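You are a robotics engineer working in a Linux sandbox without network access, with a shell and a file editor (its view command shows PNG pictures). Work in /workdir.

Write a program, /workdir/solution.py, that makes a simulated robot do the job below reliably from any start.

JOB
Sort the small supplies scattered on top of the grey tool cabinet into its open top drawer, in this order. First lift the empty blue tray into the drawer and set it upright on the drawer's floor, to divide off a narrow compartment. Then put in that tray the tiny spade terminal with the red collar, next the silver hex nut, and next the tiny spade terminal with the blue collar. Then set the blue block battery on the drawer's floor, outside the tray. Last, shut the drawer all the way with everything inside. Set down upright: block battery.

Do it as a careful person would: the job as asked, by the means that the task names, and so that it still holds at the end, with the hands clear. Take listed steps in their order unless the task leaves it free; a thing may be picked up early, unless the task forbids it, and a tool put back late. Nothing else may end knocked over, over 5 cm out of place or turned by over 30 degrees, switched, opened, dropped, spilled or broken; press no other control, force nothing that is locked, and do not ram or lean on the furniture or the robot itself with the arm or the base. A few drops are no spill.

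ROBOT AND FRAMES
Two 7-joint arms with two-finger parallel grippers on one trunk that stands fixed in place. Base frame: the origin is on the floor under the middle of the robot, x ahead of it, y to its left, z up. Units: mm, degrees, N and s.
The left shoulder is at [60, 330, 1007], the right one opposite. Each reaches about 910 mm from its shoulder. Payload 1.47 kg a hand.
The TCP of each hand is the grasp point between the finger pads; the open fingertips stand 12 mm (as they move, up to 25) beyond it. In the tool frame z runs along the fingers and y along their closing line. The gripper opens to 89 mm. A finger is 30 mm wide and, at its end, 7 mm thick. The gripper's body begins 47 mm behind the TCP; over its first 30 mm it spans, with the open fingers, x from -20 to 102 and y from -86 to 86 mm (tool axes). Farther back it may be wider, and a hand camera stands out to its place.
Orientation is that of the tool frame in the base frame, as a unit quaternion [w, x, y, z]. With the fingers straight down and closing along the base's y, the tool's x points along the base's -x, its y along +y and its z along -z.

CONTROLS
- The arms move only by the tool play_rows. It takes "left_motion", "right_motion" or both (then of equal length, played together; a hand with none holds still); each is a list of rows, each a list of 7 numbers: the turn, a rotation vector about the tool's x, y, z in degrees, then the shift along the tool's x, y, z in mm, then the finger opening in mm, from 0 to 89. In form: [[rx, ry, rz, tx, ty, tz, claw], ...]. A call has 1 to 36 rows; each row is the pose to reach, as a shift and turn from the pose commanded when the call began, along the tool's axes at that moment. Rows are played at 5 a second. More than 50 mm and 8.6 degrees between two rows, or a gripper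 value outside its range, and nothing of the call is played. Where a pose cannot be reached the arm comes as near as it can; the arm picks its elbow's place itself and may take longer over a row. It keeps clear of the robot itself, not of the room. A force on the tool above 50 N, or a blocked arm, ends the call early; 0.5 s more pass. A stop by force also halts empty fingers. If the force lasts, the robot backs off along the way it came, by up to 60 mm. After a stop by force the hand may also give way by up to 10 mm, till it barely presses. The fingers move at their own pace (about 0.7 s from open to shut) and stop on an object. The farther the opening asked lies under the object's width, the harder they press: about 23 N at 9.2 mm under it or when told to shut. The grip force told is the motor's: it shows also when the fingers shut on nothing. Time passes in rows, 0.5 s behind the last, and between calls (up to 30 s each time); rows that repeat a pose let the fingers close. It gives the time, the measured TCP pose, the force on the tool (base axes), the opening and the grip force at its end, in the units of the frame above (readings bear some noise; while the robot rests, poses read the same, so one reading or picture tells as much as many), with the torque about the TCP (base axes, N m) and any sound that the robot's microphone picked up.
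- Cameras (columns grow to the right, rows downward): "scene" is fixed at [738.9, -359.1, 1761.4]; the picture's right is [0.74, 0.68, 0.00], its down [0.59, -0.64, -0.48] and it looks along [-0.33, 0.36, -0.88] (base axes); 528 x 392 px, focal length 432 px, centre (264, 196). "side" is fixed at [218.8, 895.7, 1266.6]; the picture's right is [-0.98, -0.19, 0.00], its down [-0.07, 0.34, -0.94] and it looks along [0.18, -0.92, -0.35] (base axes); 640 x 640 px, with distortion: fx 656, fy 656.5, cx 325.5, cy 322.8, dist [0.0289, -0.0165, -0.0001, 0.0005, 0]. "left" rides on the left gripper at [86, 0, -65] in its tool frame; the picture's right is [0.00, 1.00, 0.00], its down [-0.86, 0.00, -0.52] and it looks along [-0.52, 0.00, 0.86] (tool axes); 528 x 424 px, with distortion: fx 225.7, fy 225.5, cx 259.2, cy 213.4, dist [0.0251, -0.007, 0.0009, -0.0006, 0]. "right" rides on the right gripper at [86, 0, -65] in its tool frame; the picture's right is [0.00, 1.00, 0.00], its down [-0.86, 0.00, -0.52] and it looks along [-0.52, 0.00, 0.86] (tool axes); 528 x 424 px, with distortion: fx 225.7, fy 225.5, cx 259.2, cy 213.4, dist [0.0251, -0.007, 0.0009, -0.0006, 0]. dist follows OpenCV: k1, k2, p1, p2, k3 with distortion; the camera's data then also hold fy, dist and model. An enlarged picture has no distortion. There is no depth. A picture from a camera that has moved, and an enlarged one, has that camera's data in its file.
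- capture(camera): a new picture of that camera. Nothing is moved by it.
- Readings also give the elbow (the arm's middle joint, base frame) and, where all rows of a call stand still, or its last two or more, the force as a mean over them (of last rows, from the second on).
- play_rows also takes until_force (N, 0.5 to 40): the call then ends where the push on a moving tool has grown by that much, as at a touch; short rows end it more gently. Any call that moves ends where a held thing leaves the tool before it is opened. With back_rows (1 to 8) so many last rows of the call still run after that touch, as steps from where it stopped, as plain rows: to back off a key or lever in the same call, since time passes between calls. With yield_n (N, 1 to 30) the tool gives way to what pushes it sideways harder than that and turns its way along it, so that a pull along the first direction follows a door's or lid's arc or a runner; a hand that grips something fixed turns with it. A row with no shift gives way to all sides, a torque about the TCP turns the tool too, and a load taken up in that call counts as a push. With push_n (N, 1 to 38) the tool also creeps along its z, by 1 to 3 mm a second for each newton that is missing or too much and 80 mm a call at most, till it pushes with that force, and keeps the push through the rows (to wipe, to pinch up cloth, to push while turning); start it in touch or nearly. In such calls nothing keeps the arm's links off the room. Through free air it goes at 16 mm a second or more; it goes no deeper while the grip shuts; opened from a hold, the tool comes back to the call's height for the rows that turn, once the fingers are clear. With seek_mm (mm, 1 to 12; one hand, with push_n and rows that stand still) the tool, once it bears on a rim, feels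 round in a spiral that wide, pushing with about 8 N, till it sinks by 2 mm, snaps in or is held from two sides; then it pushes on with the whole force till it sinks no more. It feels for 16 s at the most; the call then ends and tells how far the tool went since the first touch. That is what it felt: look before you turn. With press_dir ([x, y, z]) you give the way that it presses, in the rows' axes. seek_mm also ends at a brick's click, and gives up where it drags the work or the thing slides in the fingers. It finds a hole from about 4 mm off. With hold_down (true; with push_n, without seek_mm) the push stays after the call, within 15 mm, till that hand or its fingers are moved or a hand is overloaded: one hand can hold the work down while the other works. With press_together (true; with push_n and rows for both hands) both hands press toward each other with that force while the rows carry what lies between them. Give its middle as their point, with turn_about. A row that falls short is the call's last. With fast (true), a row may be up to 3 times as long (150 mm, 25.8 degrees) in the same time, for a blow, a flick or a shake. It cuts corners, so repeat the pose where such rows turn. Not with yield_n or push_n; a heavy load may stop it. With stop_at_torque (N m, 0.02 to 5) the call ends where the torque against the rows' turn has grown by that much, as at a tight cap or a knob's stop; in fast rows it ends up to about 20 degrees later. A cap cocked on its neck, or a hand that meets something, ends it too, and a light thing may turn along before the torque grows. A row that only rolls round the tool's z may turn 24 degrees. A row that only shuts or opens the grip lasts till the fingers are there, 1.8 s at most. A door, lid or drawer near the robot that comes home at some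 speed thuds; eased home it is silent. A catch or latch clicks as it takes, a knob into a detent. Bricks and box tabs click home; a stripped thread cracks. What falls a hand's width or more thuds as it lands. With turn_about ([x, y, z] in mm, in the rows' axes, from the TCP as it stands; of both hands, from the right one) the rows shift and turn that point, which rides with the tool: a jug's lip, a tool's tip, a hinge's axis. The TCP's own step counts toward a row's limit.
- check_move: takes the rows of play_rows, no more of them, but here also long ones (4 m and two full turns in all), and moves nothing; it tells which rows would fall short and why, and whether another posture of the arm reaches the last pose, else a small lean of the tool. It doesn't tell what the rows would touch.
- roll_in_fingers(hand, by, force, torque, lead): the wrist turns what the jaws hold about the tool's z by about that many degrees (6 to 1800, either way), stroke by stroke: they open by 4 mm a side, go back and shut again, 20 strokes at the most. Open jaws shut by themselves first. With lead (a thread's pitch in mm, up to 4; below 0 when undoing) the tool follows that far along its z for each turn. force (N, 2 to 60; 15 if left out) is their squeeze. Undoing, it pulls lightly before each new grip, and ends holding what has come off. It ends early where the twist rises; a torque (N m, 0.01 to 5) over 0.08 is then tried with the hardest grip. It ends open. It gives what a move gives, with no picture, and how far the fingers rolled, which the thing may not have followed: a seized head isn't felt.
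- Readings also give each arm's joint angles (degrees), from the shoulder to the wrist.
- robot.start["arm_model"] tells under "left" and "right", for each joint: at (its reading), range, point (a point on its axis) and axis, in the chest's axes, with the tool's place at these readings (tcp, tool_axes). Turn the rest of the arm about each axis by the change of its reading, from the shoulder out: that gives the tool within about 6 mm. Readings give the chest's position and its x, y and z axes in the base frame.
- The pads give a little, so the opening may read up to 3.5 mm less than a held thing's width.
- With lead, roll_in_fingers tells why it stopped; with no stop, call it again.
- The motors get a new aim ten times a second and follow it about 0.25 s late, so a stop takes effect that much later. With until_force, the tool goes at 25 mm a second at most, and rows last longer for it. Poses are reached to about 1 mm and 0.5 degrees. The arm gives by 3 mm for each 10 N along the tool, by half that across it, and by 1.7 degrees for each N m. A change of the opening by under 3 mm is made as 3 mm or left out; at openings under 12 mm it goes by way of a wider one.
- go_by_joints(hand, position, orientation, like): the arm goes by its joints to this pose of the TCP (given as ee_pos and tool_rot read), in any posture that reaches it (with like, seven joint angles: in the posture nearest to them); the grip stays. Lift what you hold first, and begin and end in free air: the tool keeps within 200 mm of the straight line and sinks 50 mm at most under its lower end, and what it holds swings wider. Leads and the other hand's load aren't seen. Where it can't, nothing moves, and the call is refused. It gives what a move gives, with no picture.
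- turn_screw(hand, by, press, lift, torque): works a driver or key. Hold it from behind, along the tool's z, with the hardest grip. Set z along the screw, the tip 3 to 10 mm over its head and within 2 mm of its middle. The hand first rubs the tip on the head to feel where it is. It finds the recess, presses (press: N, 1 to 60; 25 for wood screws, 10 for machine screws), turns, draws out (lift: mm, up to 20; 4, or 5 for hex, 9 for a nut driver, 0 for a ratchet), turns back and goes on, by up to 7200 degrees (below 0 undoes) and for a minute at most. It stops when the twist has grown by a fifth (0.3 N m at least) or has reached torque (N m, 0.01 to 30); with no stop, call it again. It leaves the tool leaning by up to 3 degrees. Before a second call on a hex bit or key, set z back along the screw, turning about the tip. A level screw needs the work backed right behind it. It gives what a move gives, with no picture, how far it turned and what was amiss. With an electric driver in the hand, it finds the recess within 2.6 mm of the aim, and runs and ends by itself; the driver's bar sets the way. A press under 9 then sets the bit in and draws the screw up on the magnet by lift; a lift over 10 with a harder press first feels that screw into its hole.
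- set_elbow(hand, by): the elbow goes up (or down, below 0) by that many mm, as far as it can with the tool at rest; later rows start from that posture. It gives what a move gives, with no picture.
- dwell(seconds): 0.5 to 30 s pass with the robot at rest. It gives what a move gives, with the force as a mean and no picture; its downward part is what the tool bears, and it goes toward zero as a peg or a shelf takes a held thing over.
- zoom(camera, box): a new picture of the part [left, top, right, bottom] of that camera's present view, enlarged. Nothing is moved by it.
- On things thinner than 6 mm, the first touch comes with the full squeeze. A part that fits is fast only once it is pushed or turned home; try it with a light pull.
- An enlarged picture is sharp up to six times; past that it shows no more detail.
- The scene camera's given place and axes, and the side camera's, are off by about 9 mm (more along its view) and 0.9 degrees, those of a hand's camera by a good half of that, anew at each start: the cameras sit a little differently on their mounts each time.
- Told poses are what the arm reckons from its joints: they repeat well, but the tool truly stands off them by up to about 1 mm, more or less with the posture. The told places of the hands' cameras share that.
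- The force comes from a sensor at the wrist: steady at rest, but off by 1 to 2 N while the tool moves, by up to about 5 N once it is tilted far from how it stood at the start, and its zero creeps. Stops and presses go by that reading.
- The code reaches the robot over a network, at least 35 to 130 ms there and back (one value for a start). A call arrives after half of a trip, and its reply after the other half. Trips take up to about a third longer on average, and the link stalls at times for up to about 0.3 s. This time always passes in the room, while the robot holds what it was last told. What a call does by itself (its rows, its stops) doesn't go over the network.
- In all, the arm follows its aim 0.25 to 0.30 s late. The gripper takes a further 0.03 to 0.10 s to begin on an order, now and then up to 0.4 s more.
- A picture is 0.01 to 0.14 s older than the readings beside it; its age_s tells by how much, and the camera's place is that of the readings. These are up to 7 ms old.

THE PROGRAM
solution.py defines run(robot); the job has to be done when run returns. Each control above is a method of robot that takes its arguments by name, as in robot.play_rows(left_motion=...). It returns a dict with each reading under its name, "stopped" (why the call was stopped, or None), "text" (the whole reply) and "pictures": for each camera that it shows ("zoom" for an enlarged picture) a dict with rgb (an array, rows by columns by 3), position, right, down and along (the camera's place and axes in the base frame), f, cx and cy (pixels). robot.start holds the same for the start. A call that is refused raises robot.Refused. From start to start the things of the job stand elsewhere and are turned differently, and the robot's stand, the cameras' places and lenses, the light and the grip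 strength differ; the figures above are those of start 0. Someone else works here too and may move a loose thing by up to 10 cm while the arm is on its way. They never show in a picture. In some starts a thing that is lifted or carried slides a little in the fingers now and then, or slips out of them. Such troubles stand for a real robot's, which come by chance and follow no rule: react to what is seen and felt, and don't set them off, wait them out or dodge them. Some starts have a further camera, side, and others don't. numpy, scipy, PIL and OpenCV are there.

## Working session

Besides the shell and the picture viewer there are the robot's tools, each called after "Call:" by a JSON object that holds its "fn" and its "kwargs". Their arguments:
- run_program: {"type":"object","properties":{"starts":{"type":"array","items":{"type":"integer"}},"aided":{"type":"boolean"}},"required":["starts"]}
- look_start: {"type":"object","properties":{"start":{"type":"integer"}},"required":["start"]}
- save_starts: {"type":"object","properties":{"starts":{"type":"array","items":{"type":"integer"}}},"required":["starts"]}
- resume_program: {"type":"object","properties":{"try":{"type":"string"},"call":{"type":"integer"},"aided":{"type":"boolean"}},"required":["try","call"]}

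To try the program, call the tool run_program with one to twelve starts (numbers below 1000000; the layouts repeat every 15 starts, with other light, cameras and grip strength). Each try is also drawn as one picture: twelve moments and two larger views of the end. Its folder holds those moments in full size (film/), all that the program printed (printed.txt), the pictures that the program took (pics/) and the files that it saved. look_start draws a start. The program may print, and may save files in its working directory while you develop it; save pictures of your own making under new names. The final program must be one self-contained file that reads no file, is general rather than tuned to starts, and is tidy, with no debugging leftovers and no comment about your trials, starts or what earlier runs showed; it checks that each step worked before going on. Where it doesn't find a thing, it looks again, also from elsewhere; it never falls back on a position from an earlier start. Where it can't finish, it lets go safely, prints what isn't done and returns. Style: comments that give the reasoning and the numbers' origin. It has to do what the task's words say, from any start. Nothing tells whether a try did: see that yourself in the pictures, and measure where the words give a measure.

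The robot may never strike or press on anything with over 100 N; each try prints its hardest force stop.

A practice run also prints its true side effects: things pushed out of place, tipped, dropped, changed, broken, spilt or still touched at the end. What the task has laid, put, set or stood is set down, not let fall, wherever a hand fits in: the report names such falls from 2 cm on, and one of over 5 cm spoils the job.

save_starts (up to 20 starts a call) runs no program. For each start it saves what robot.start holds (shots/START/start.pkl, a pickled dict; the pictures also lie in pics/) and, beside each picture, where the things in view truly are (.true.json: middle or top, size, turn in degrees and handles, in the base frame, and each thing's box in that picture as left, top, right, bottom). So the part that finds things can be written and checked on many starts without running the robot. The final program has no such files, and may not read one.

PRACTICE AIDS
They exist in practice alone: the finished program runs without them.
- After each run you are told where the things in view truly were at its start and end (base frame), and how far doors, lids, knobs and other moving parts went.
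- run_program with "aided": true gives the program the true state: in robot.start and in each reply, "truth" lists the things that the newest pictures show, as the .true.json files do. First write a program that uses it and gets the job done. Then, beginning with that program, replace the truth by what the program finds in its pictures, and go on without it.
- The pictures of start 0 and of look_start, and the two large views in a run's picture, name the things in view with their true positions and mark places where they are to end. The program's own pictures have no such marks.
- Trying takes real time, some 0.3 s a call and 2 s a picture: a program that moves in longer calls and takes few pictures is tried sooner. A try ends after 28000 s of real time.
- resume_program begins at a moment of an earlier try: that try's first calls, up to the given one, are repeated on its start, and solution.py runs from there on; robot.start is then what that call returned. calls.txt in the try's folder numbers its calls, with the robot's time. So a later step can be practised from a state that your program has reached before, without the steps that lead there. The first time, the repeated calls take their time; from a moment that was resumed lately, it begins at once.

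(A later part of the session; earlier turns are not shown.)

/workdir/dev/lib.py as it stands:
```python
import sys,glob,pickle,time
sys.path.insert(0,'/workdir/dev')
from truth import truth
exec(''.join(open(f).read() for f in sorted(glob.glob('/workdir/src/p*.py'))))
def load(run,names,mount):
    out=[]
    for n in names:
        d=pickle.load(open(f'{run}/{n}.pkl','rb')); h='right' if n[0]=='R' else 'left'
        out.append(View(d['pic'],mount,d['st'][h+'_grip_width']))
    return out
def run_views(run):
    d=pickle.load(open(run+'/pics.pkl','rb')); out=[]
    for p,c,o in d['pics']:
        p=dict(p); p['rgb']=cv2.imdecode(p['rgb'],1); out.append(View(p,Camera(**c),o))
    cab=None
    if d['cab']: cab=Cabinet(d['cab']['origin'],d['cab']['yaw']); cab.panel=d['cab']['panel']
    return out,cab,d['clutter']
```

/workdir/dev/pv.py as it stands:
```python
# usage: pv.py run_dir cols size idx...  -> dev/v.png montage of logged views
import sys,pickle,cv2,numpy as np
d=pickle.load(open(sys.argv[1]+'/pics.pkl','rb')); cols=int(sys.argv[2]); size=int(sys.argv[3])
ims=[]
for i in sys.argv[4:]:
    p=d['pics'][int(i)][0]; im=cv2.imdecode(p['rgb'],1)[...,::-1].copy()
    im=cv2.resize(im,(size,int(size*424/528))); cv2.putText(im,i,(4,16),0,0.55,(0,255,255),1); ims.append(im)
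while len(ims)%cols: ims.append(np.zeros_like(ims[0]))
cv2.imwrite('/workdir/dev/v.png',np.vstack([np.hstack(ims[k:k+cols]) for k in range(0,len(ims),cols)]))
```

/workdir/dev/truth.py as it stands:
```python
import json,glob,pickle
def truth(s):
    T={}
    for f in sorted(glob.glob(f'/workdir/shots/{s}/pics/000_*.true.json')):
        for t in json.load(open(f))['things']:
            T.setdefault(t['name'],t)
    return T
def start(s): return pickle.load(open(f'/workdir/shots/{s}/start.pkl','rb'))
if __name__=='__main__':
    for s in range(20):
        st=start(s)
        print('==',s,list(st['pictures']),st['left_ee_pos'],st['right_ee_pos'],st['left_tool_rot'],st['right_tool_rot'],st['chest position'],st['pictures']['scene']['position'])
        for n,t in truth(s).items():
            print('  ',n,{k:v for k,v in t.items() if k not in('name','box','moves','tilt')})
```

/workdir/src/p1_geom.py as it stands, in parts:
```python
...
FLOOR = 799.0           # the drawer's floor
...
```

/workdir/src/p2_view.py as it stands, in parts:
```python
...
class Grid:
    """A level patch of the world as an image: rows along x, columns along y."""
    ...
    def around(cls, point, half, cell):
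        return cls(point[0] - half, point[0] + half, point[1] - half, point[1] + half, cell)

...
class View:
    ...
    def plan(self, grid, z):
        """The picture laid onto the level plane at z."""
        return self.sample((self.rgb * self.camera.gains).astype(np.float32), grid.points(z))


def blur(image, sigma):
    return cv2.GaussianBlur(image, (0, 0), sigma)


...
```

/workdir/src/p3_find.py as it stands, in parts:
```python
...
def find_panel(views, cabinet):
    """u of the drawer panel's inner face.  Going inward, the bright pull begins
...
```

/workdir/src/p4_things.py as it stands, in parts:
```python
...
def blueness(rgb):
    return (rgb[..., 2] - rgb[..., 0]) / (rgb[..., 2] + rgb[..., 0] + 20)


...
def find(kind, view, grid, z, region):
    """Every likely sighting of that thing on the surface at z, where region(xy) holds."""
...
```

View /workdir/dev/v.png

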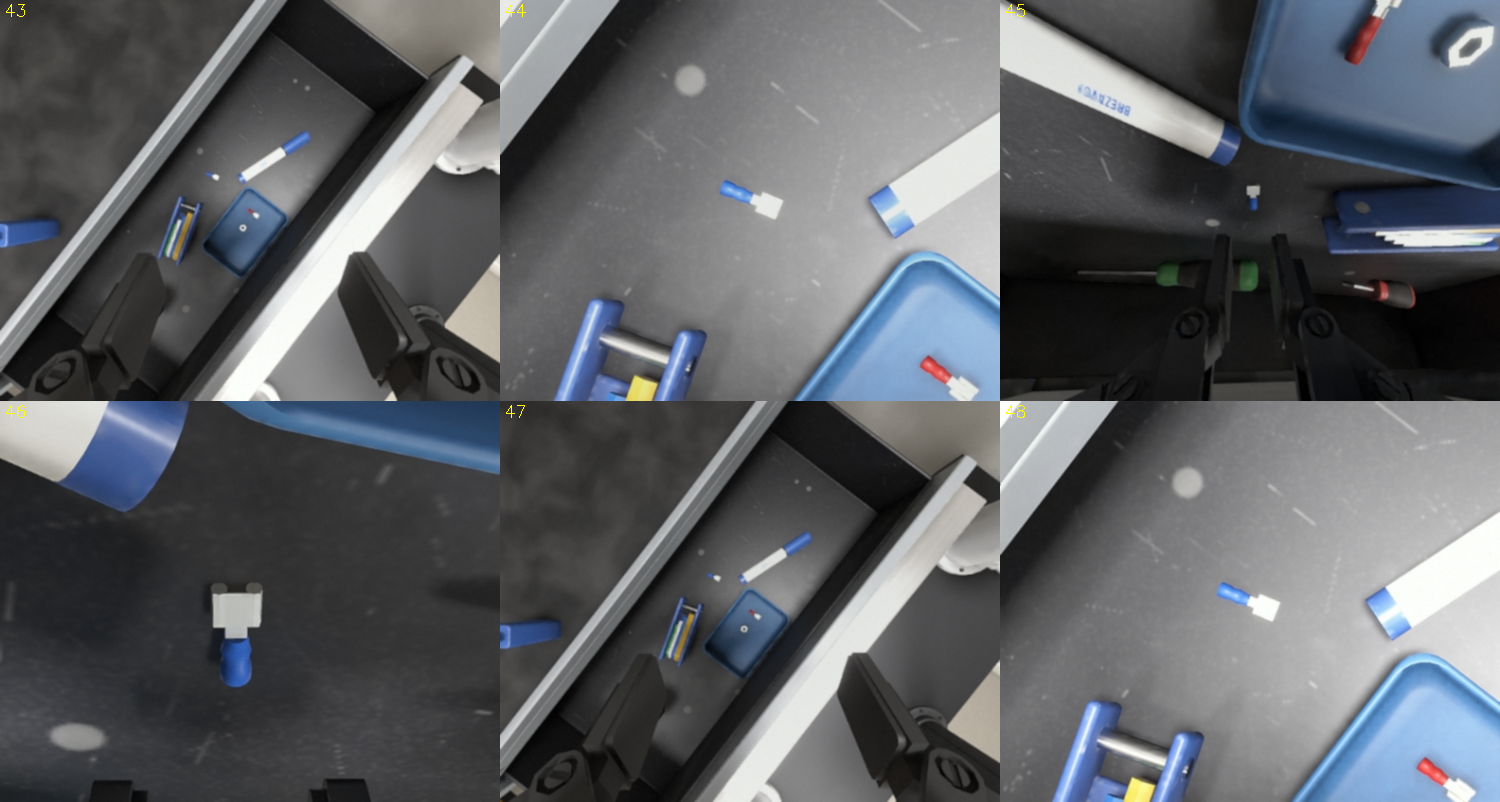

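```bash
cd /workdir && grep -n "" runs/010_start23/log.txt | sed -n '/locate \[blue/,$p' | cut -c1-200 | head -75; grep -h "uf2.5" runs/0{09,10}*/log.txt | awk '{print $8, $NF}' | tr '\n' ' '
```

```text
171:  > locate [blue terminal] -> [Thing(560.8,8.5 z960 yaw-101 s1.00 h5) view30] 0.7s
172:  > is_stowed [blue terminal Thing(560.8,8.5 z960 yaw-101 s1.00 h5)] -> False 0.0s
173:  > plan_grasp [blue terminal left Thing(560.8,8.5 z960 yaw-101 s1.00 h5) view30] -> Grasp(Pose(560.8,8.5,985.6 y-101 p0 r0) o21 c0.7) 0.3s
174:108 t218.8 l 15  [561.0, 8.5, 1056.5] F [0.1, 0.3, 0.1] w 20.7 0.0 q3 18 q4 69 q7 -64 ey 257 
175:109 t221.0 l 8 uf4.0 [561.1, 8.7, 1016.5] F [0.4, 0.1, 0.0] w 20.7 0.1 q3 18 q4 77 q7 -64 ey 259 
176:  view 32 (424, 528) f226 [ 545.  -77. 1082.]
177:  view 33 (425, 528) f1032 [ 545.  -77. 1082.]
178:  > sight [blue terminal left view32 Thing(560.8,8.5 z960 yaw-101 s1.00 h5) 8] -> Thing(560.9,10.8 z960 yaw-100 s0.95 h5) 0.0s
179:112 t223.0 l 6 uf4.0 [561.4, 11.4, 990.9] F [0.1, 0.2, 0.2] w 20.7 0.2 q3 18 q4 81 q7 -64 ey 261 
180:113 t224.5 l 6 uf2.5 [560.4, 10.8, 987.9] F [0.0, 0.1, 0.4] w 20.7 0.2 q3 18 q4 82 q7 -64 ey 261 TOUCH
181:  ! pick_up [blue terminal] Mishap("the fingertips didn't meet the ground where it should be")
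182:114 t226.1 l 5  [560.6, 10.2, 1055.2] F [0.5, -0.1, -0.5] w 20.7 0.0 q3 18 q4 69 q7 -64 ey 256 
183:115 t230.3 l 17  [424.5, 393.6, 1297.8] F [0.7, 0.1, -0.3] w 88.9 0.0 q3 -6 q4 62 q7 0 ey 338 
184:  > recover [] -> None 0.0s
185:116 t233.8 l 14  [527.9, 29.7, 1070.7] F [-1.2, 0.5, -0.5] w 88.9 0.0 q3 16 q4 120 q7 -2 ey 312 
186:  view 34 (424, 528) f226 [ 562.    7. 1171.]
187:  view 35 (425, 528) f989 [ 562.    7. 1171.]
188:  > sight [blue terminal left view34 Thing(560.8,8.5 z960 yaw-101 s1.00 h5) 15] -> Thing(560.5,8.4 z960 yaw-101 s1.00 h5) 0.1s
189:  > locate [blue terminal] -> [Thing(560.5,8.4 z960 yaw-101 s1.00 h5) view34] 0.1s
190:  > is_stowed [blue terminal Thing(560.5,8.4 z960 yaw-101 s1.00 h5)] -> False 0.0s
191:  > plan_grasp [blue terminal left Thing(560.5,8.4 z960 yaw-101 s1.00 h5) view34] -> Grasp(Pose(560.5,8.4,985.6 y79 p0 r0) o21 c1.1) 0.3s
192:119 t239.1 l 21  [560.6, 8.1, 1055.2] F [0.2, 0.0, 0.0] w 20.3 0.0 q3 16 q4 69 q7 115 ey 252 
193:120 t241.4 l 8 uf4.0 [560.7, 8.8, 1018.5] F [0.3, 0.0, 0.1] w 20.3 0.0 q3 15 q4 76 q7 116 ey 255 
194:  view 36 (424, 528) f226 [ 577.   93. 1084.]
195:  view 37 (425, 528) f1032 [ 577.   93. 1084.]
196:  > sight [blue terminal left view36 Thing(560.5,8.4 z960 yaw-101 s1.00 h5) 8] -> Thing(561.2,7.4 z960 yaw-100 s1.00 h5) 0.0s
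197:123 t243.5 l 6 uf4.0 [560.3, 7.4, 990.0] F [0.3, 0.0, 0.2] w 20.3 0.1 q3 15 q4 81 q7 116 ey 256 
198:124 t244.8 l 6 uf2.5 [560.7, 7.4, 988.0] F [0.5, 0.0, 0.5] w 20.3 0.2 q3 15 q4 81 q7 116 ey 255 TOUCH
199:  ! pick_up [blue terminal] Mishap("the fingertips didn't meet the ground where it should be")
200:125 t246.4 l 5  [561.0, 7.0, 1054.4] F [0.5, 0.1, -0.2] w 20.3 0.1 q3 15 q4 68 q7 116 ey 250 
201:126 t250.0 l 14  [423.3, 394.4, 1297.7] F [0.5, 0.0, -0.1] w 88.5 0.0 q3 -2 q4 62 q7 0 ey 337 
202:  > recover [] -> None 0.0s
203:127 t253.5 l 14  [526.8, 29.3, 1069.1] F [-0.8, 0.1, -0.5] w 88.5 0.2 q3 20 q4 120 q7 -3 ey 310 
204:  view 38 (424, 528) f226 [ 561.    7. 1169.]
205:  view 39 (425, 528) f979 [ 561.    7. 1169.]
206:  > sight [blue terminal left view38 Thing(560.5,8.4 z960 yaw-101 s1.00 h5) 15] -> Thing(560.9,8.5 z960 yaw-101 s1.00 h5) 0.1s
207:  > locate [blue terminal] -> [Thing(560.9,8.5 z960 yaw-101 s1.00 h5) view38] 0.1s
208:  > is_stowed [blue terminal Thing(560.9,8.5 z960 yaw-101 s1.00 h5)] -> False 0.0s
209:  > plan_grasp [blue terminal left Thing(560.9,8.5 z960 yaw-101 s1.00 h5) view38] -> Grasp(Pose(560.9,8.5,985.5 y-91 p0 r0) o25 c1.8) 0.3s
210:130 t257.4 l 14  [561.5, 9.8, 1055.2] F [0.5, 0.2, -0.3] w 25.4 0.1 q3 20 q4 69 q7 -54 ey 257 
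211:131 t259.6 l 8 uf4.0 [561.2, 8.2, 1017.8] F [0.5, 0.2, -0.1] w 25.4 0.0 q3 20 q4 76 q7 -53 ey 260 
212:  view 40 (424, 528) f226 [ 560.  -79. 1083.]
213:  view 41 (425, 528) f1090 [ 560.  -79. 1083.]
214:  > sight [blue terminal left view40 Thing(560.9,8.5 z960 yaw-101 s1.00 h5) 8] -> Thing(560.6,10.8 z960 yaw-100 s0.96 h5) 0.1s
215:134 t261.5 l 6 uf4.0 [560.2, 11.1, 990.6] F [0.3, 0.1, 0.2] w 25.4 0.1 q3 20 q4 82 q7 -53 ey 263 
216:135 t263.0 l 6 uf2.5 [560.2, 11.0, 987.7] F [0.0, -0.1, 0.7] w 25.4 0.0 q3 20 q4 82 q7 -53 ey 263 TOUCH
217:136 t264.2 l 3  [560.4, 11.1, 987.6] F [0.1, 0.1, 2.2] w 25.4 0.0 q3 20 q4 82 q7 -53 ey 263 
218:137 t265.6 l 3  [560.8, 11.4, 988.2] F [1.1, 0.4, 3.0] w 7.4 28.6 q3 20 q4 82 q7 -53 ey 263 
219:138 t267.8 l 8  [560.4, 7.4, 1016.5] F [0.4, 0.0, -0.3] w 7.4 27.9 q3 20 q4 76 q7 -53 ey 260 
220:     held [-1.6 -1.7 26.5] thought [ 2.3 -0.4 23. ] yaw 90.0 tilt 5 [562.0, 9.0, 990.0]
221:  > pick_up [blue terminal Thing(560.9,8.5 z960 yaw-101 s1.00 h5) view38] -> None 0.4s
222:139 t269.2 l 4  [560.3, 7.4, 1054.1] F [0.5, 0.1, -0.2] w 7.4 28.0 q3 20 q4 69 q7 -53 ey 256 
223:     held [-1.6 -1.8 26.1] thought [ 2.3 -0.4 23. ] yaw 90.0 tilt 5 [562.0, 9.0, 1028.0]
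224:  > plan_setting [left] -> [Pose(293.2,80.2,827.9 y-0 p0 r0) Thing(295.5,80.6 z802 yaw-0 s0.00 h5)] 0.8s
225:140 t273.4 l 14  [293.9, 81.2, 1055.1] F [0.6, 0.0, -0.2] w 7.4 27.5 q3 22 q4 128 q7 35 ey 343 
226:     held [ 2.1  0.1 24.1] thought [ 2.3 -0.4 23. ] yaw -179.0 tilt 5 [296.0, 81.0, 1031.0]
227:141 t281.2 l 36 uf4.0 [293.7, 80.5, 879.2] F [0.4, 0.0, 0.1] w 7.4 27.6 q3 28 q4 150 q7 36 ey 324 
228:     held [ 1.3 -0.6 24.2] thought [ 2.3 -0.4 23. ] yaw -180.0 tilt 5 [295.0, 81.0, 855.0]
229:142 t283.4 l 8 uf4.0 [292.8, 80.3, 839.5] F [0.4, 0.2, 0.2] w 7.4 28.1 q3 31 q4 153 q7 39 ey 312 
230:     held [ 1.2 -0.6 24.5] thought [ 2.3 -0.4 23. ] yaw -179.0 tilt 4 [294.0, 81.0, 815.0]
231:143 t285.4 l 11 uf4.0 [293.2, 79.8, 829.6] F [0.5, 0.0, 0.4] w 7.4 27.5 q3 31 q4 154 q7 39 ey 309 TOUCH
232:     held [ 0.8 -0.2 24.6] thought [ 2.3 -0.4 23. ] yaw -179.0 tilt 5 [294.0, 80.0, 805.0]
233:144 t286.7 l 3  [293.5, 79.8, 830.7] F [0.6, 0.0, 0.0] w 7.4 28.4 q3 31 q4 153 q7 39 ey 309 
234:     held [ 0.5 -0.2 24.7] thought [ 2.3 -0.4 23. ] yaw -179.0 tilt 5 [294.0, 80.0, 806.0]
235:145 t288.1 l 3  [293.5, 79.8, 830.7] F [0.6, 0.0, -0.1] w 17.2 0.1 q3 31 q4 153 q7 39 ey 309 
236:146 t289.9 l 6  [293.2, 80.3, 866.1] F [0.4, 0.2, 0.1] w 17.2 0.1 q3 29 q4 151 q7 37 ey 320 
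237:  > set_down [left] -> None 0.8s
238:147 t292.5 l 10  [293.0, 80.6, 1054.7] F [0.6, -0.1, 0.0] w 17.2 0.0 q3 22 q4 128 q7 36 ey 343 
239:148 t295.5 l 12  [280.3, 108.1, 1069.6] F [-0.9, 0.0, -0.1] w 88.9 0.0 q3 6 q4 156 q7 -8 ey 463 
240:  view 42 (424, 528) f226 [ 308.   78. 1170.]
241:  view 43 (425, 528) f1090 [ 308.   78. 1170.]
242:  > sight [blue terminal left view42 Thing(295.5,80.6 z802 yaw-0 s0.00 h5) 15] -> Thing(295.3,77.5 z802 yaw1 s0.82 h5) 0.1s
243:  > locate [blue terminal] -> [Thing(295.3,77.5 z802 yaw1 s0.82 h5) view42] 0.1s
244:  > is_stowed [blue terminal Thing(295.3,77.5 z802 yaw1 s0.82 h5)] -> True 0.0s
245:  view 44 (425, 528) f529 [ 308.   78. 1170.]
987.7] TOUCH 985.4] TOUCH 985.3] TOUCH 985.4] TOUCH 985.0] TOUCH 985.2] TOUCH 985.1] TOUCH 985.4] TOUCH 985.0] TOUCH 985.1] TOUCH 984.7] TOUCH 984.8] TOUCH 984.8] TOUCH 985.2] TOUCH 985.4] TOUCH 985.6] TOUCH 984.7] TOUCH 985.2] TOUCH 984.7] TOUCH 984.8] TOUCH 984.6] TOUCH 985.0] TOUCH 984.9] TOUCH 985.1] TOUCH 985.4] TOUCH 986.1] TOUCH 986.4] TOUCH 987.9] TOUCH 988.0] TOUCH 987.7] TOUCH 985.1] TOUCH 985.1] TOUCH 985.5] TOUCH 985.5] TOUCH 984.9] TOUCH 984.6] TOUCH 985.1] TOUCH 985.2] TOUCH 985.4] TOUCH 985.6] TOUCH 985.2] TOUCH 985.0] TOUCH 986.2] TOUCH 985.3] TOUCH 985.5] TOUCH 985.4] TOUCH 985.0] TOUCH 984.7] TOUCH 
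```

```bash
cd /workdir && python3 dev/pv.py runs/010_start23 3 500 30 31 32 33 36 37; ls runs/010_start23; ls shots; cat shots/8/pics/000_scene.true.json | head -80
```

```text
calls.txt
film
film.png
log.txt
pics
pics.pkl
printed.txt
solution.py
0
1
10
11
12
13
14
15
16
17
18
19
2
3
4
5
6
7
8
9
{"time_s": 0.0, "things": [{"name": "small parts tray", "centre": [712.0, -65.0, 971.0], "size": [130.0, 90.0, 22.0], "yaw": -67.0, "tilt": 0, "foot_top_z": [960.0, 982.0], "box": [89, 202, 162, 264]}, {"name": "top tool cabinet drawer inside", "top": [431.0, 60.0, 799.0], "size": [600.0, 402.0], "yaw": -90.0}, {"name": "red spade terminal", "centre": [517.0, 358.0, 962.0], "size": [22.0, 7.0, 5.0], "yaw": 25.0, "tilt": 3, "foot_top_z": [959.0, 965.0], "box": [315, 358, 324, 370]}, {"name": "hex nut", "centre": [440.0, 69.0, 962.0], "size": [12.0, 10.0, 5.0], "yaw": -26.0, "tilt": 0, "foot_top_z": [960.0, 965.0]}, {"name": "blue spade terminal", "centre": [562.0, 12.0, 962.0], "size": [22.0, 7.0, 5.0], "yaw": 80.0, "tilt": 3, "foot_top_z": [959.0, 965.0]}, {"name": "block battery", "centre": [539.0, -220.0, 984.0], "size": [26.0, 18.0, 48.0], "yaw": -176.0, "tilt": 0, "foot_top_z": [960.0, 1008.0], "box": [163, 137, 179, 159]}, {"name": "top tool cabinet drawer", "centre": [331.0, 60.0, 841.0], "handles": [[178.0, 60.0, 912.0]], "moves": "slides", "axis": [-1.0, 0.0, 0.0], "now": 200.0, "shut_open": [0.0, 375.0], "box": [228, 106, 454, 349]}, {"name": "marker pen", "centre": [321.0, -73.0, 808.0], "size": [135.0, 20.0, 18.0], "yaw": -109.0, "tilt": 0, "foot_top_z": [799.0, 817.0], "box": [273, 175, 291, 220]}, {"name": "flat screwdriver", "centre": [533.0, -53.0, 814.0], "size": [214.0, 34.0, 31.0], "yaw": -70.0, "tilt": 0, "foot_top_z": [799.0, 830.0], "handles": [[511.0, 4.0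, 814.0]]}]}
```

View /workdir/dev/v.png

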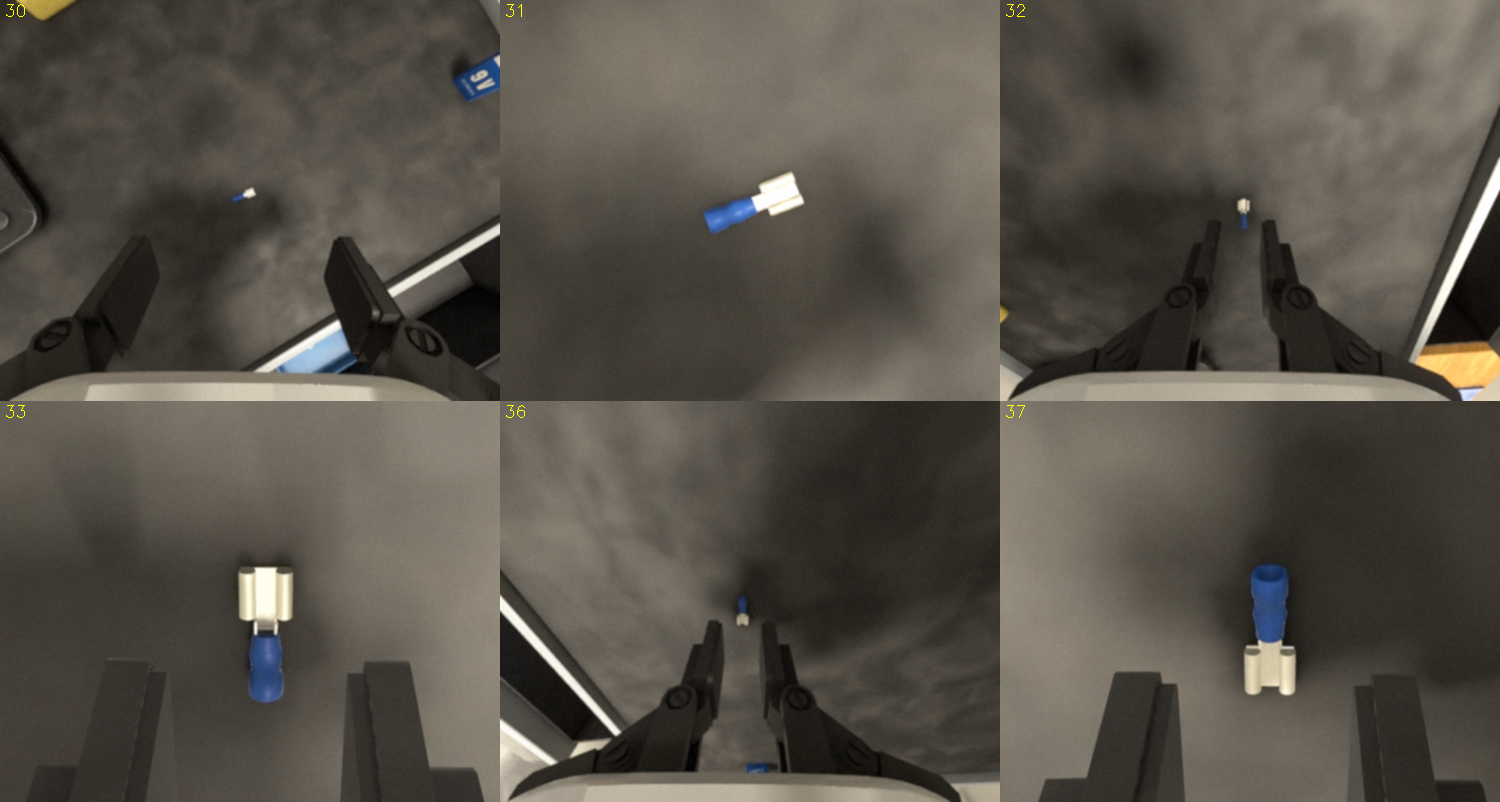

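```bash
cd /workdir && cat > dev/scores.py <<'E'
import sys,re,collections,numpy as np
S=collections.defaultdict(list)
for d in sys.argv[1:]:
    for l in open(d+'/log.txt'):
        m=re.match(r'\s+> sight \[(.*?) (left|right) view(\d+) Thing\((.*?) z(\d+).*?\) (\d+)\] -> (.*)',l)
        if m:
            r=re.search(r' s(-?[\d.]+)',m[7]); S[m[1],'top' if int(m[5])>900 else 'drawer',m[6]].append((float(r[1]) if r else None,d[-2:],m[3]))
for k in sorted(S):
    v=sorted(x for x in S[k] if x[0] is not None); print(k,len(v),'low',v[:4],'med',v[len(v)//2][0] if v else None,'None:',[x[1:] for x in S[k] if x[0] is None][:8])
E
python3 dev/scores.py runs/009_start* runs/010_start*; grep -h "> sightings" runs/010_start*/log.txt | cut -c1-230 | grep nut; cat dev/t_find.py
```

```text
('battery', 'drawer', '15') 14 low [(0.64, '23', '50'), (0.67, '19', '59'), (0.69, '26', '42'), (0.72, '20', '41')] med 0.76 None: []
('battery', 'top', '15') 14 low [(0.81, '20', '35'), (0.82, '19', '53'), (0.82, '23', '45'), (0.83, '21', '37')] med 0.85 None: []
('battery', 'top', '8') 17 low [(0.34, '15', '52'), (0.34, '20', '39'), (0.45, '19', '57'), (0.48, '29', '39')] med 0.77 None: []
('blue terminal', 'drawer', '120') 3 low [(0.71, '19', '48'), (0.79, '25', '34'), (0.87, '16', '40')] med 0.79 None: [('16', '34'), ('16', '37')]
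('blue terminal', 'drawer', '15') 21 low [(0.51, '19', '51'), (0.58, '20', '33'), (0.81, '18', '34'), (0.81, '27', '34')] med 0.84 None: [('19', '48'), ('16', '34'), ('16', '37'), ('16', '40'), ('25', '34')]
('blue terminal', 'drawer', '8') 0 low [] med None None: [('16', '45'), ('16', '49'), ('16', '53'), ('16', '57'), ('16', '61'), ('16', '65'), ('16', '69')]
('blue terminal', 'top', '15') 18 low [(0.88, '20', '29'), (0.93, '19', '40'), (0.93, '19', '44'), (0.98, '16', '30')] med 1.0 None: []
('blue terminal', 'top', '8') 18 low [(0.94, '19', '42'), (0.94, '19', '46'), (0.94, '21', '32'), (0.94, '22', '32')] med 0.96 None: []
('nut', 'drawer', '120') 2 low [(0.41, '19', '35'), (0.44, '19', '27')] med 0.44 None: [('19', '32')]
('nut', 'drawer', '15') 15 low [(0.26, '19', '38'), (0.32, '20', '27'), (0.38, '15', '40'), (1.09, '18', '27')] med 1.27 None: [('19', '27'), ('19', '30'), ('19', '32'), ('19', '35')]
('nut', 'top', '15') 15 low [(0.67, '19', '23'), (0.84, '20', '23'), (0.97, '15', '36'), (1.68, '23', '23')] med 1.95 None: []
('nut', 'top', '8') 15 low [(0.6, '20', '25'), (0.86, '19', '25'), (0.91, '15', '38'), (1.46, '18', '25')] med 2.02 None: []
('red terminal', 'drawer', '15') 15 low [(0.42, '19', '21'), (0.73, '15', '34'), (0.8, '20', '21'), (0.92, '16', '20')] med 0.95 None: []
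('red terminal', 'top', '15') 15 low [(0.8, '20', '17'), (0.85, '19', '17'), (0.87, '18', '16'), (0.9, '17', '16')] med 0.98 None: []
('red terminal', 'top', '8') 15 low [(0.65, '19', '19'), (0.94, '20', '19'), (0.95, '23', '18'), (0.95, '24', '18')] med 0.97 None: []
('tray', 'drawer', '15') 49 low [(0.52, '25', '20'), (0.65, '19', '15'), (0.69, '25', '14'), (0.7, '25', '27')] med 0.81 None: [('29', '34')]
('tray', 'top', '120') 2 low [(0.76, '28', '13'), (0.84, '15', '13')] med 0.84 None: []
('tray', 'top', '15') 18 low [(0.76, '20', '9'), (0.77, '26', '9'), (0.79, '19', '9'), (0.79, '25', '9')] med 0.81 None: [('15', '13'), ('28', '13')]
('tray', 'top', '8') 19 low [(-0.19, '19', '13'), (-0.16, '20', '13'), (0.04, '15', '26'), (0.06, '23', '11')] med 0.35 None: [('15', '11'), ('15', '20'), ('28', '11')]
  > sightings [nut] -> [Thing(506.2,-50.7 z960 yaw0 s1.55 h5) Thing(623.2,227.0 z960 yaw0 s1.00 h5) Thing(425.7,122.7 z960 yaw0 s0.55 h5) Thing(623.2,206.2 z960 yaw0 s0.40 h5) Thing(783.3,104.8 z960 yaw0 s0.24 h5)] 1.5s
  > sightings [nut] -> [Thing(553.4,16.4 z960 yaw0 s1.75 h5) Thing(622.1,256.0 z960 yaw0 s1.16 h5) Thing(812.7,339.6 z960 yaw0 s0.44 h5) Thing(805.7,138.1 z960 yaw0 s0.43 h5) Thing(504.3,142.4 z960 yaw0 s0.18 h5)] 1.3s
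  > sightings [nut] -> [Thing(526.6,154.2 z960 yaw0 s1.78 h5) Thing(621.2,117.1 z960 yaw0 s1.17 h5) Thing(780.0,4.6 z960 yaw0 s0.18 h5) Thing(681.3,-11.8 z960 yaw0 s0.16 h5) Thing(509.7,44.8 z960 yaw0 s0.15 h5)] 1.2s
  > sightings [nut] -> [Thing(469.1,342.2 z960 yaw0 s2.54 h5) Thing(621.4,239.0 z960 yaw0 s1.14 h5) Thing(774.9,122.5 z960 yaw0 s0.34 h5) Thing(815.9,299.7 z960 yaw0 s0.21 h5) Thing(620.4,216.7 z960 yaw0 s0.20 h5)] 1.4s
  > sightings [nut] -> [Thing(553.0,159.1 z960 yaw0 s2.44 h5) Thing(620.3,4.0 z960 yaw0 s1.11 h5) Thing(631.6,21.9 z960 yaw0 s0.60 h5) Thing(812.4,77.0 z960 yaw0 s0.43 h5) Thing(778.8,-105.0 z960 yaw0 s0.31 h5)] 1.5s
  > sightings [nut] -> [Thing(440.3,66.7 z960 yaw0 s1.67 h5) Thing(652.4,194.4 z960 yaw0 s0.90 h5) Thing(800.7,-0.7 z960 yaw0 s0.31 h5) Thing(800.7,31.3 z960 yaw0 s0.32 h5) Thing(801.9,70.6 z960 yaw0 s0.31 h5)] 1.4s
  > sightings [nut] -> [Thing(646.5,167.1 z960 yaw0 s2.21 h5) Thing(621.6,234.4 z960 yaw0 s1.08 h5) Thing(772.9,35.7 z960 yaw0 s0.34 h5) Thing(826.4,32.5 z960 yaw0 s0.27 h5) Thing(615.1,213.0 z960 yaw0 s0.25 h5)] 1.3s
  > sightings [nut] -> [Thing(438.2,162.7 z960 yaw0 s1.98 h5) Thing(620.0,82.4 z960 yaw0 s0.70 h5) Thing(442.7,-47.8 z960 yaw0 s0.26 h5) Thing(809.7,146.2 z960 yaw0 s0.26 h5) Thing(777.7,-43.8 z960 yaw0 s0.21 h5)] 1.5s
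  > sightings [nut] -> [Thing(640.8,194.6 z960 yaw0 s2.22 h5) Thing(621.9,254.7 z960 yaw0 s1.00 h5) Thing(812.8,338.3 z960 yaw0 s0.70 h5) Thing(528.8,152.3 z960 yaw0 s0.53 h5) Thing(775.4,137.1 z960 yaw0 s0.49 h5)] 1.5s
  > sightings [nut] -> [Thing(507.4,-167.5 z960 yaw0 s2.25 h5) Thing(627.0,133.8 z960 yaw0 s0.80 h5) Thing(504.5,13.0 z960 yaw0 s0.24 h5) Thing(779.2,-56.1 z960 yaw0 s0.19 h5) Thing(700.3,-114.9 z960 yaw0 s0.24 h5)] 1.4s
  > sightings [nut] -> [Thing(446.5,-76.3 z960 yaw0 s1.70 h5) Thing(669.1,-14.7 z960 yaw0 s0.72 h5) Thing(626.0,102.2 z960 yaw0 s0.71 h5) Thing(811.1,184.3 z960 yaw0 s0.40 h5) Thing(635.6,160.3 z960 yaw0 s0.23 h5)] 1.5s
  > sightings [nut] -> [Thing(517.0,122.3 z960 yaw0 s2.35 h5) Thing(653.2,152.0 z960 yaw0 s1.05 h5) Thing(790.5,-42.7 z960 yaw0 s0.26 h5) Thing(671.5,137.3 z960 yaw0 s0.28 h5) Thing(645.0,208.3 z960 yaw0 s0.28 h5)] 1.6s
exec(open('/workdir/dev/lib.py').read())
np.set_printoptions(precision=1,suppress=True,linewidth=200)
N={'tray':'small parts tray','battery':'block battery','nut':'hex nut','red terminal':'red spade terminal','blue terminal':'blue spade terminal'}
for run in sorted(glob.glob('/workdir/runs/005_*')):
    s=int(run.split('start')[1]); T=truth(s%15)
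    mr=Camera(); R=load(run,['R1','R2','R3'],mr); calibrate(R)
    ml=Camera(); L=load(run,['L1','L2','L3'],ml); calibrate(L)
    cab=find_cabinet(R+L); g=Grid(380,900,-360,440,1.0)
    print('==',s,mr.gains.round(2).tolist(),ml.gains.round(2).tolist())
    for k,n in N.items():
        t=time.time(); c=np.array(T[n]['centre'][:2]); out=[]
        for v in R+L:
            for f in find(k,v,g,TOP,cab.on_mat):
                e=f.xy-c
                per={'nut':60,'tray':180,'battery':180}.get(k,360)
                out.append(('(%.0f,%.0f,%.0f|%.2f%s)'%(*e,wrap(f.yaw-T[n]['yaw'],per),f.score,' LYING' if k=='battery' and f.size[2]<40 else '')) if np.linalg.norm(e)<12 else 'FALSE[%.0f,%.0f|%.2f]'%(*f.xy,f.score))
        print(k[:5],'%.0fs'%(time.time()-t),*out)
```

```bash
cd /workdir && for d in runs/009_start* runs/010_start*; do grep overlap $d/log.txt | awk '{printf "%s ",$2}'; echo -n "| "; done; echo; echo spurious:; grep -h "uf4.0" runs/0{09,10}_start*/log.txt | grep TOUCH | awk '{print $8}' | sort -n | tr '\n' ' '; echo; grep -h "uf18\|uf25" runs/010_start2[1-4]/log.txt | cut -c1-200; grep -h END runs/010_start2[1-4]/log.txt | cut -c1-120; cat > dev/t_shut.py <<'E'
exec(open('/workdir/dev/lib.py').read())
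for run in sorted(glob.glob('/workdir/runs/010_start*')):
    V,cab,cl=run_views(run); print(run[-2:],find_panel(V[-1:],cab),end='; ')
E
python3 dev/t_shut.py; python3 dev/pv.py runs/010_start29 3 500 34 35 36
```

```text
| | | 0.93 | 0.93 0.66 | 0.93 0.89 | 0.96 0.73 | 0.95 0.77 | 0.92 0.88 | 0.93 0.92 | 0.94 0.80 | 0.96 0.90 | 0.95 0.84 | 0.94 0.81 | 0.95 0.73 | 
spurious:
827.1] 827.2] 827.3] 827.3] 827.4] 827.4] 827.4] 827.5] 827.5] 827.5] 827.5] 827.6] 827.6] 827.6] 827.6] 827.6] 827.6] 827.7] 827.7] 827.7] 827.7] 827.7] 827.7] 827.7] 827.8] 827.8] 827.8] 827.8] 827.8] 827.9] 827.9] 827.9] 828.0] 828.0] 828.1] 828.1] 828.5] 828.7] 829.3] 829.4] 829.6] 829.6] 829.6] 829.7] 829.7] 829.8] 829.8] 829.8] 830.0] 830.2] 830.2] 830.3] 830.5] 830.6] 830.8] 832.7] 834.6] 838.9] 839.0] 839.5] 839.5] 839.5] 839.6] 839.9] 840.1] 840.1] 840.9] 841.4] 842.2] 842.5] 843.0] 843.2] 843.3] 845.0] 845.7] 984.8] 
158 t319.2 l 36 uf25.0 [330.6, 60.8, 936.7] F [-6.2, 0.7, 1.8] w 5.2 0.6 q3 31 q4 137 q7 36 ey 312 
159 t320.1 l 1 uf25.0 [338.3, 60.5, 936.4] F [-6.2, 0.3, 2.5] w 5.2 0.8 q3 31 q4 136 q7 36 ey 310 
160 t323.9 l 18 uf18.0 [360.9, 61.4, 937.3] F [-2.5, 0.4, 1.3] w 5.6 0.2 q3 31 q4 133 q7 36 ey 307 TOUCH heard: click
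161 t348.2 l 36 uf25.0 [325.3, 12.7, 936.9] F [-6.0, 0.0, 2.0] w 6.1 0.0 q3 44 q4 131 q7 42 ey 295 
162 t349.4 l 2 uf25.0 [338.0, 12.0, 936.8] F [-5.4, 0.6, 2.0] w 5.4 0.0 q3 44 q4 130 q7 43 ey 294 
163 t353.4 l 18 uf18.0 [361.0, 12.4, 937.6] F [-1.0, 0.4, -0.2] w 5.4 0.1 q3 44 q4 126 q7 43 ey 293 TOUCH heard: click
181 t368.3 l 36 uf25.0 [329.5, 58.8, 937.8] F [-5.4, -0.3, 3.1] w 5.5 0.0 q3 30 q4 137 q7 36 ey 315 
182 t369.1 l 1 uf25.0 [336.3, 59.3, 937.0] F [-5.3, -1.4, 2.0] w 5.5 0.7 q3 30 q4 136 q7 37 ey 313 
183 t373.0 l 18 uf18.0 [360.0, 60.7, 937.0] F [-0.9, 0.2, 0.4] w 5.5 0.0 q3 29 q4 133 q7 36 ey 308 TOUCH heard: click
158 t334.2 l 36 uf25.0 [326.5, 62.2, 937.0] F [-4.3, -0.7, 0.3] w 5.2 0.3 q3 44 q4 137 q7 31 ey 290 
159 t335.3 l 2 uf25.0 [337.5, 62.8, 936.9] F [-5.1, -1.1, -0.8] w 6.1 1.1 q3 44 q4 136 q7 30 ey 289 
160 t339.0 l 18 uf18.0 [361.0, 62.7, 938.2] F [-3.6, 1.5, 0.4] w 6.1 0.2 q3 45 q4 133 q7 32 ey 289 TOUCH heard: click
END min elbow y -340.0 cab (array([409.9,  61.2]), np.float64(-0.042690696991643705), np.float64(-184.0)) [array([-0. , 
END min elbow y -397.0 cab (array([409.4,  12.5]), np.float64(0.0016677809333790546), np.float64(-185.0)) [array([-0.1, 
END min elbow y -350.0 cab (array([408.7,  59.3]), np.float64(-0.2153014998798865), np.float64(-183.0)) [array([-0.3, -0
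END min elbow y -336.0 cab (array([409.9,  62.5]), np.float64(0.069395641018768), np.float64(-185.0)) [array([ 0.3, -0.2
16 None; 17 -174.0; 18 -171.0; 21 -174.0; 22 -174.0; 23 -173.0; 24 -174.0; 25 -172.0; 26 -171.0; 27 -175.0; 28 -176.0; 29 -176.0; 
```

View /workdir/dev/v.png

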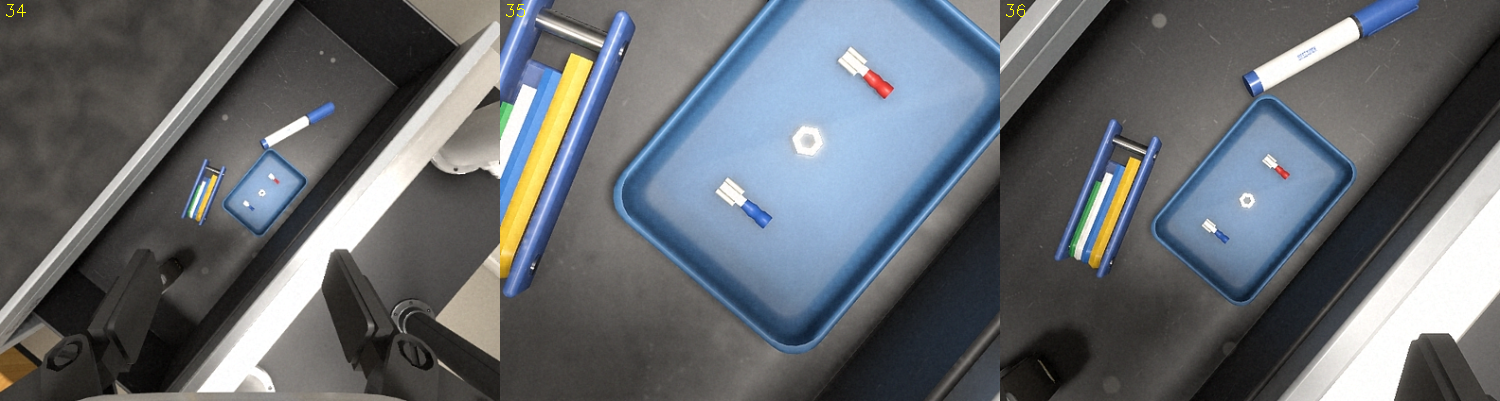

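```bash
cd /workdir && cat > dev/t_tray.py <<'E'
exec(open('/workdir/dev/lib.py').read())
V,cab,cl=run_views('/workdir/runs/010_start29'); v=V[36]
g=Grid.around(np.array([285.,0]),115,0.5); rgb,seen=v.plan(g,FLOOR); c=blueness(blur(rgb,1.0))
ims=[np.clip(rgb,0,255).astype(np.uint8)[...,::-1]]+[np.dstack([((c>t)&seen)*255]*3).astype(np.uint8) for t in (0.24,0.16,0.08)]
cv2.imwrite('/workdir/dev/v.png',cv2.resize(np.hstack(ims),None,fx=0.75,fy=0.75))
print(find('tray',v,g,FLOOR,lambda xy:True))
E
python3 dev/t_tray.py
```

```text
[]
```

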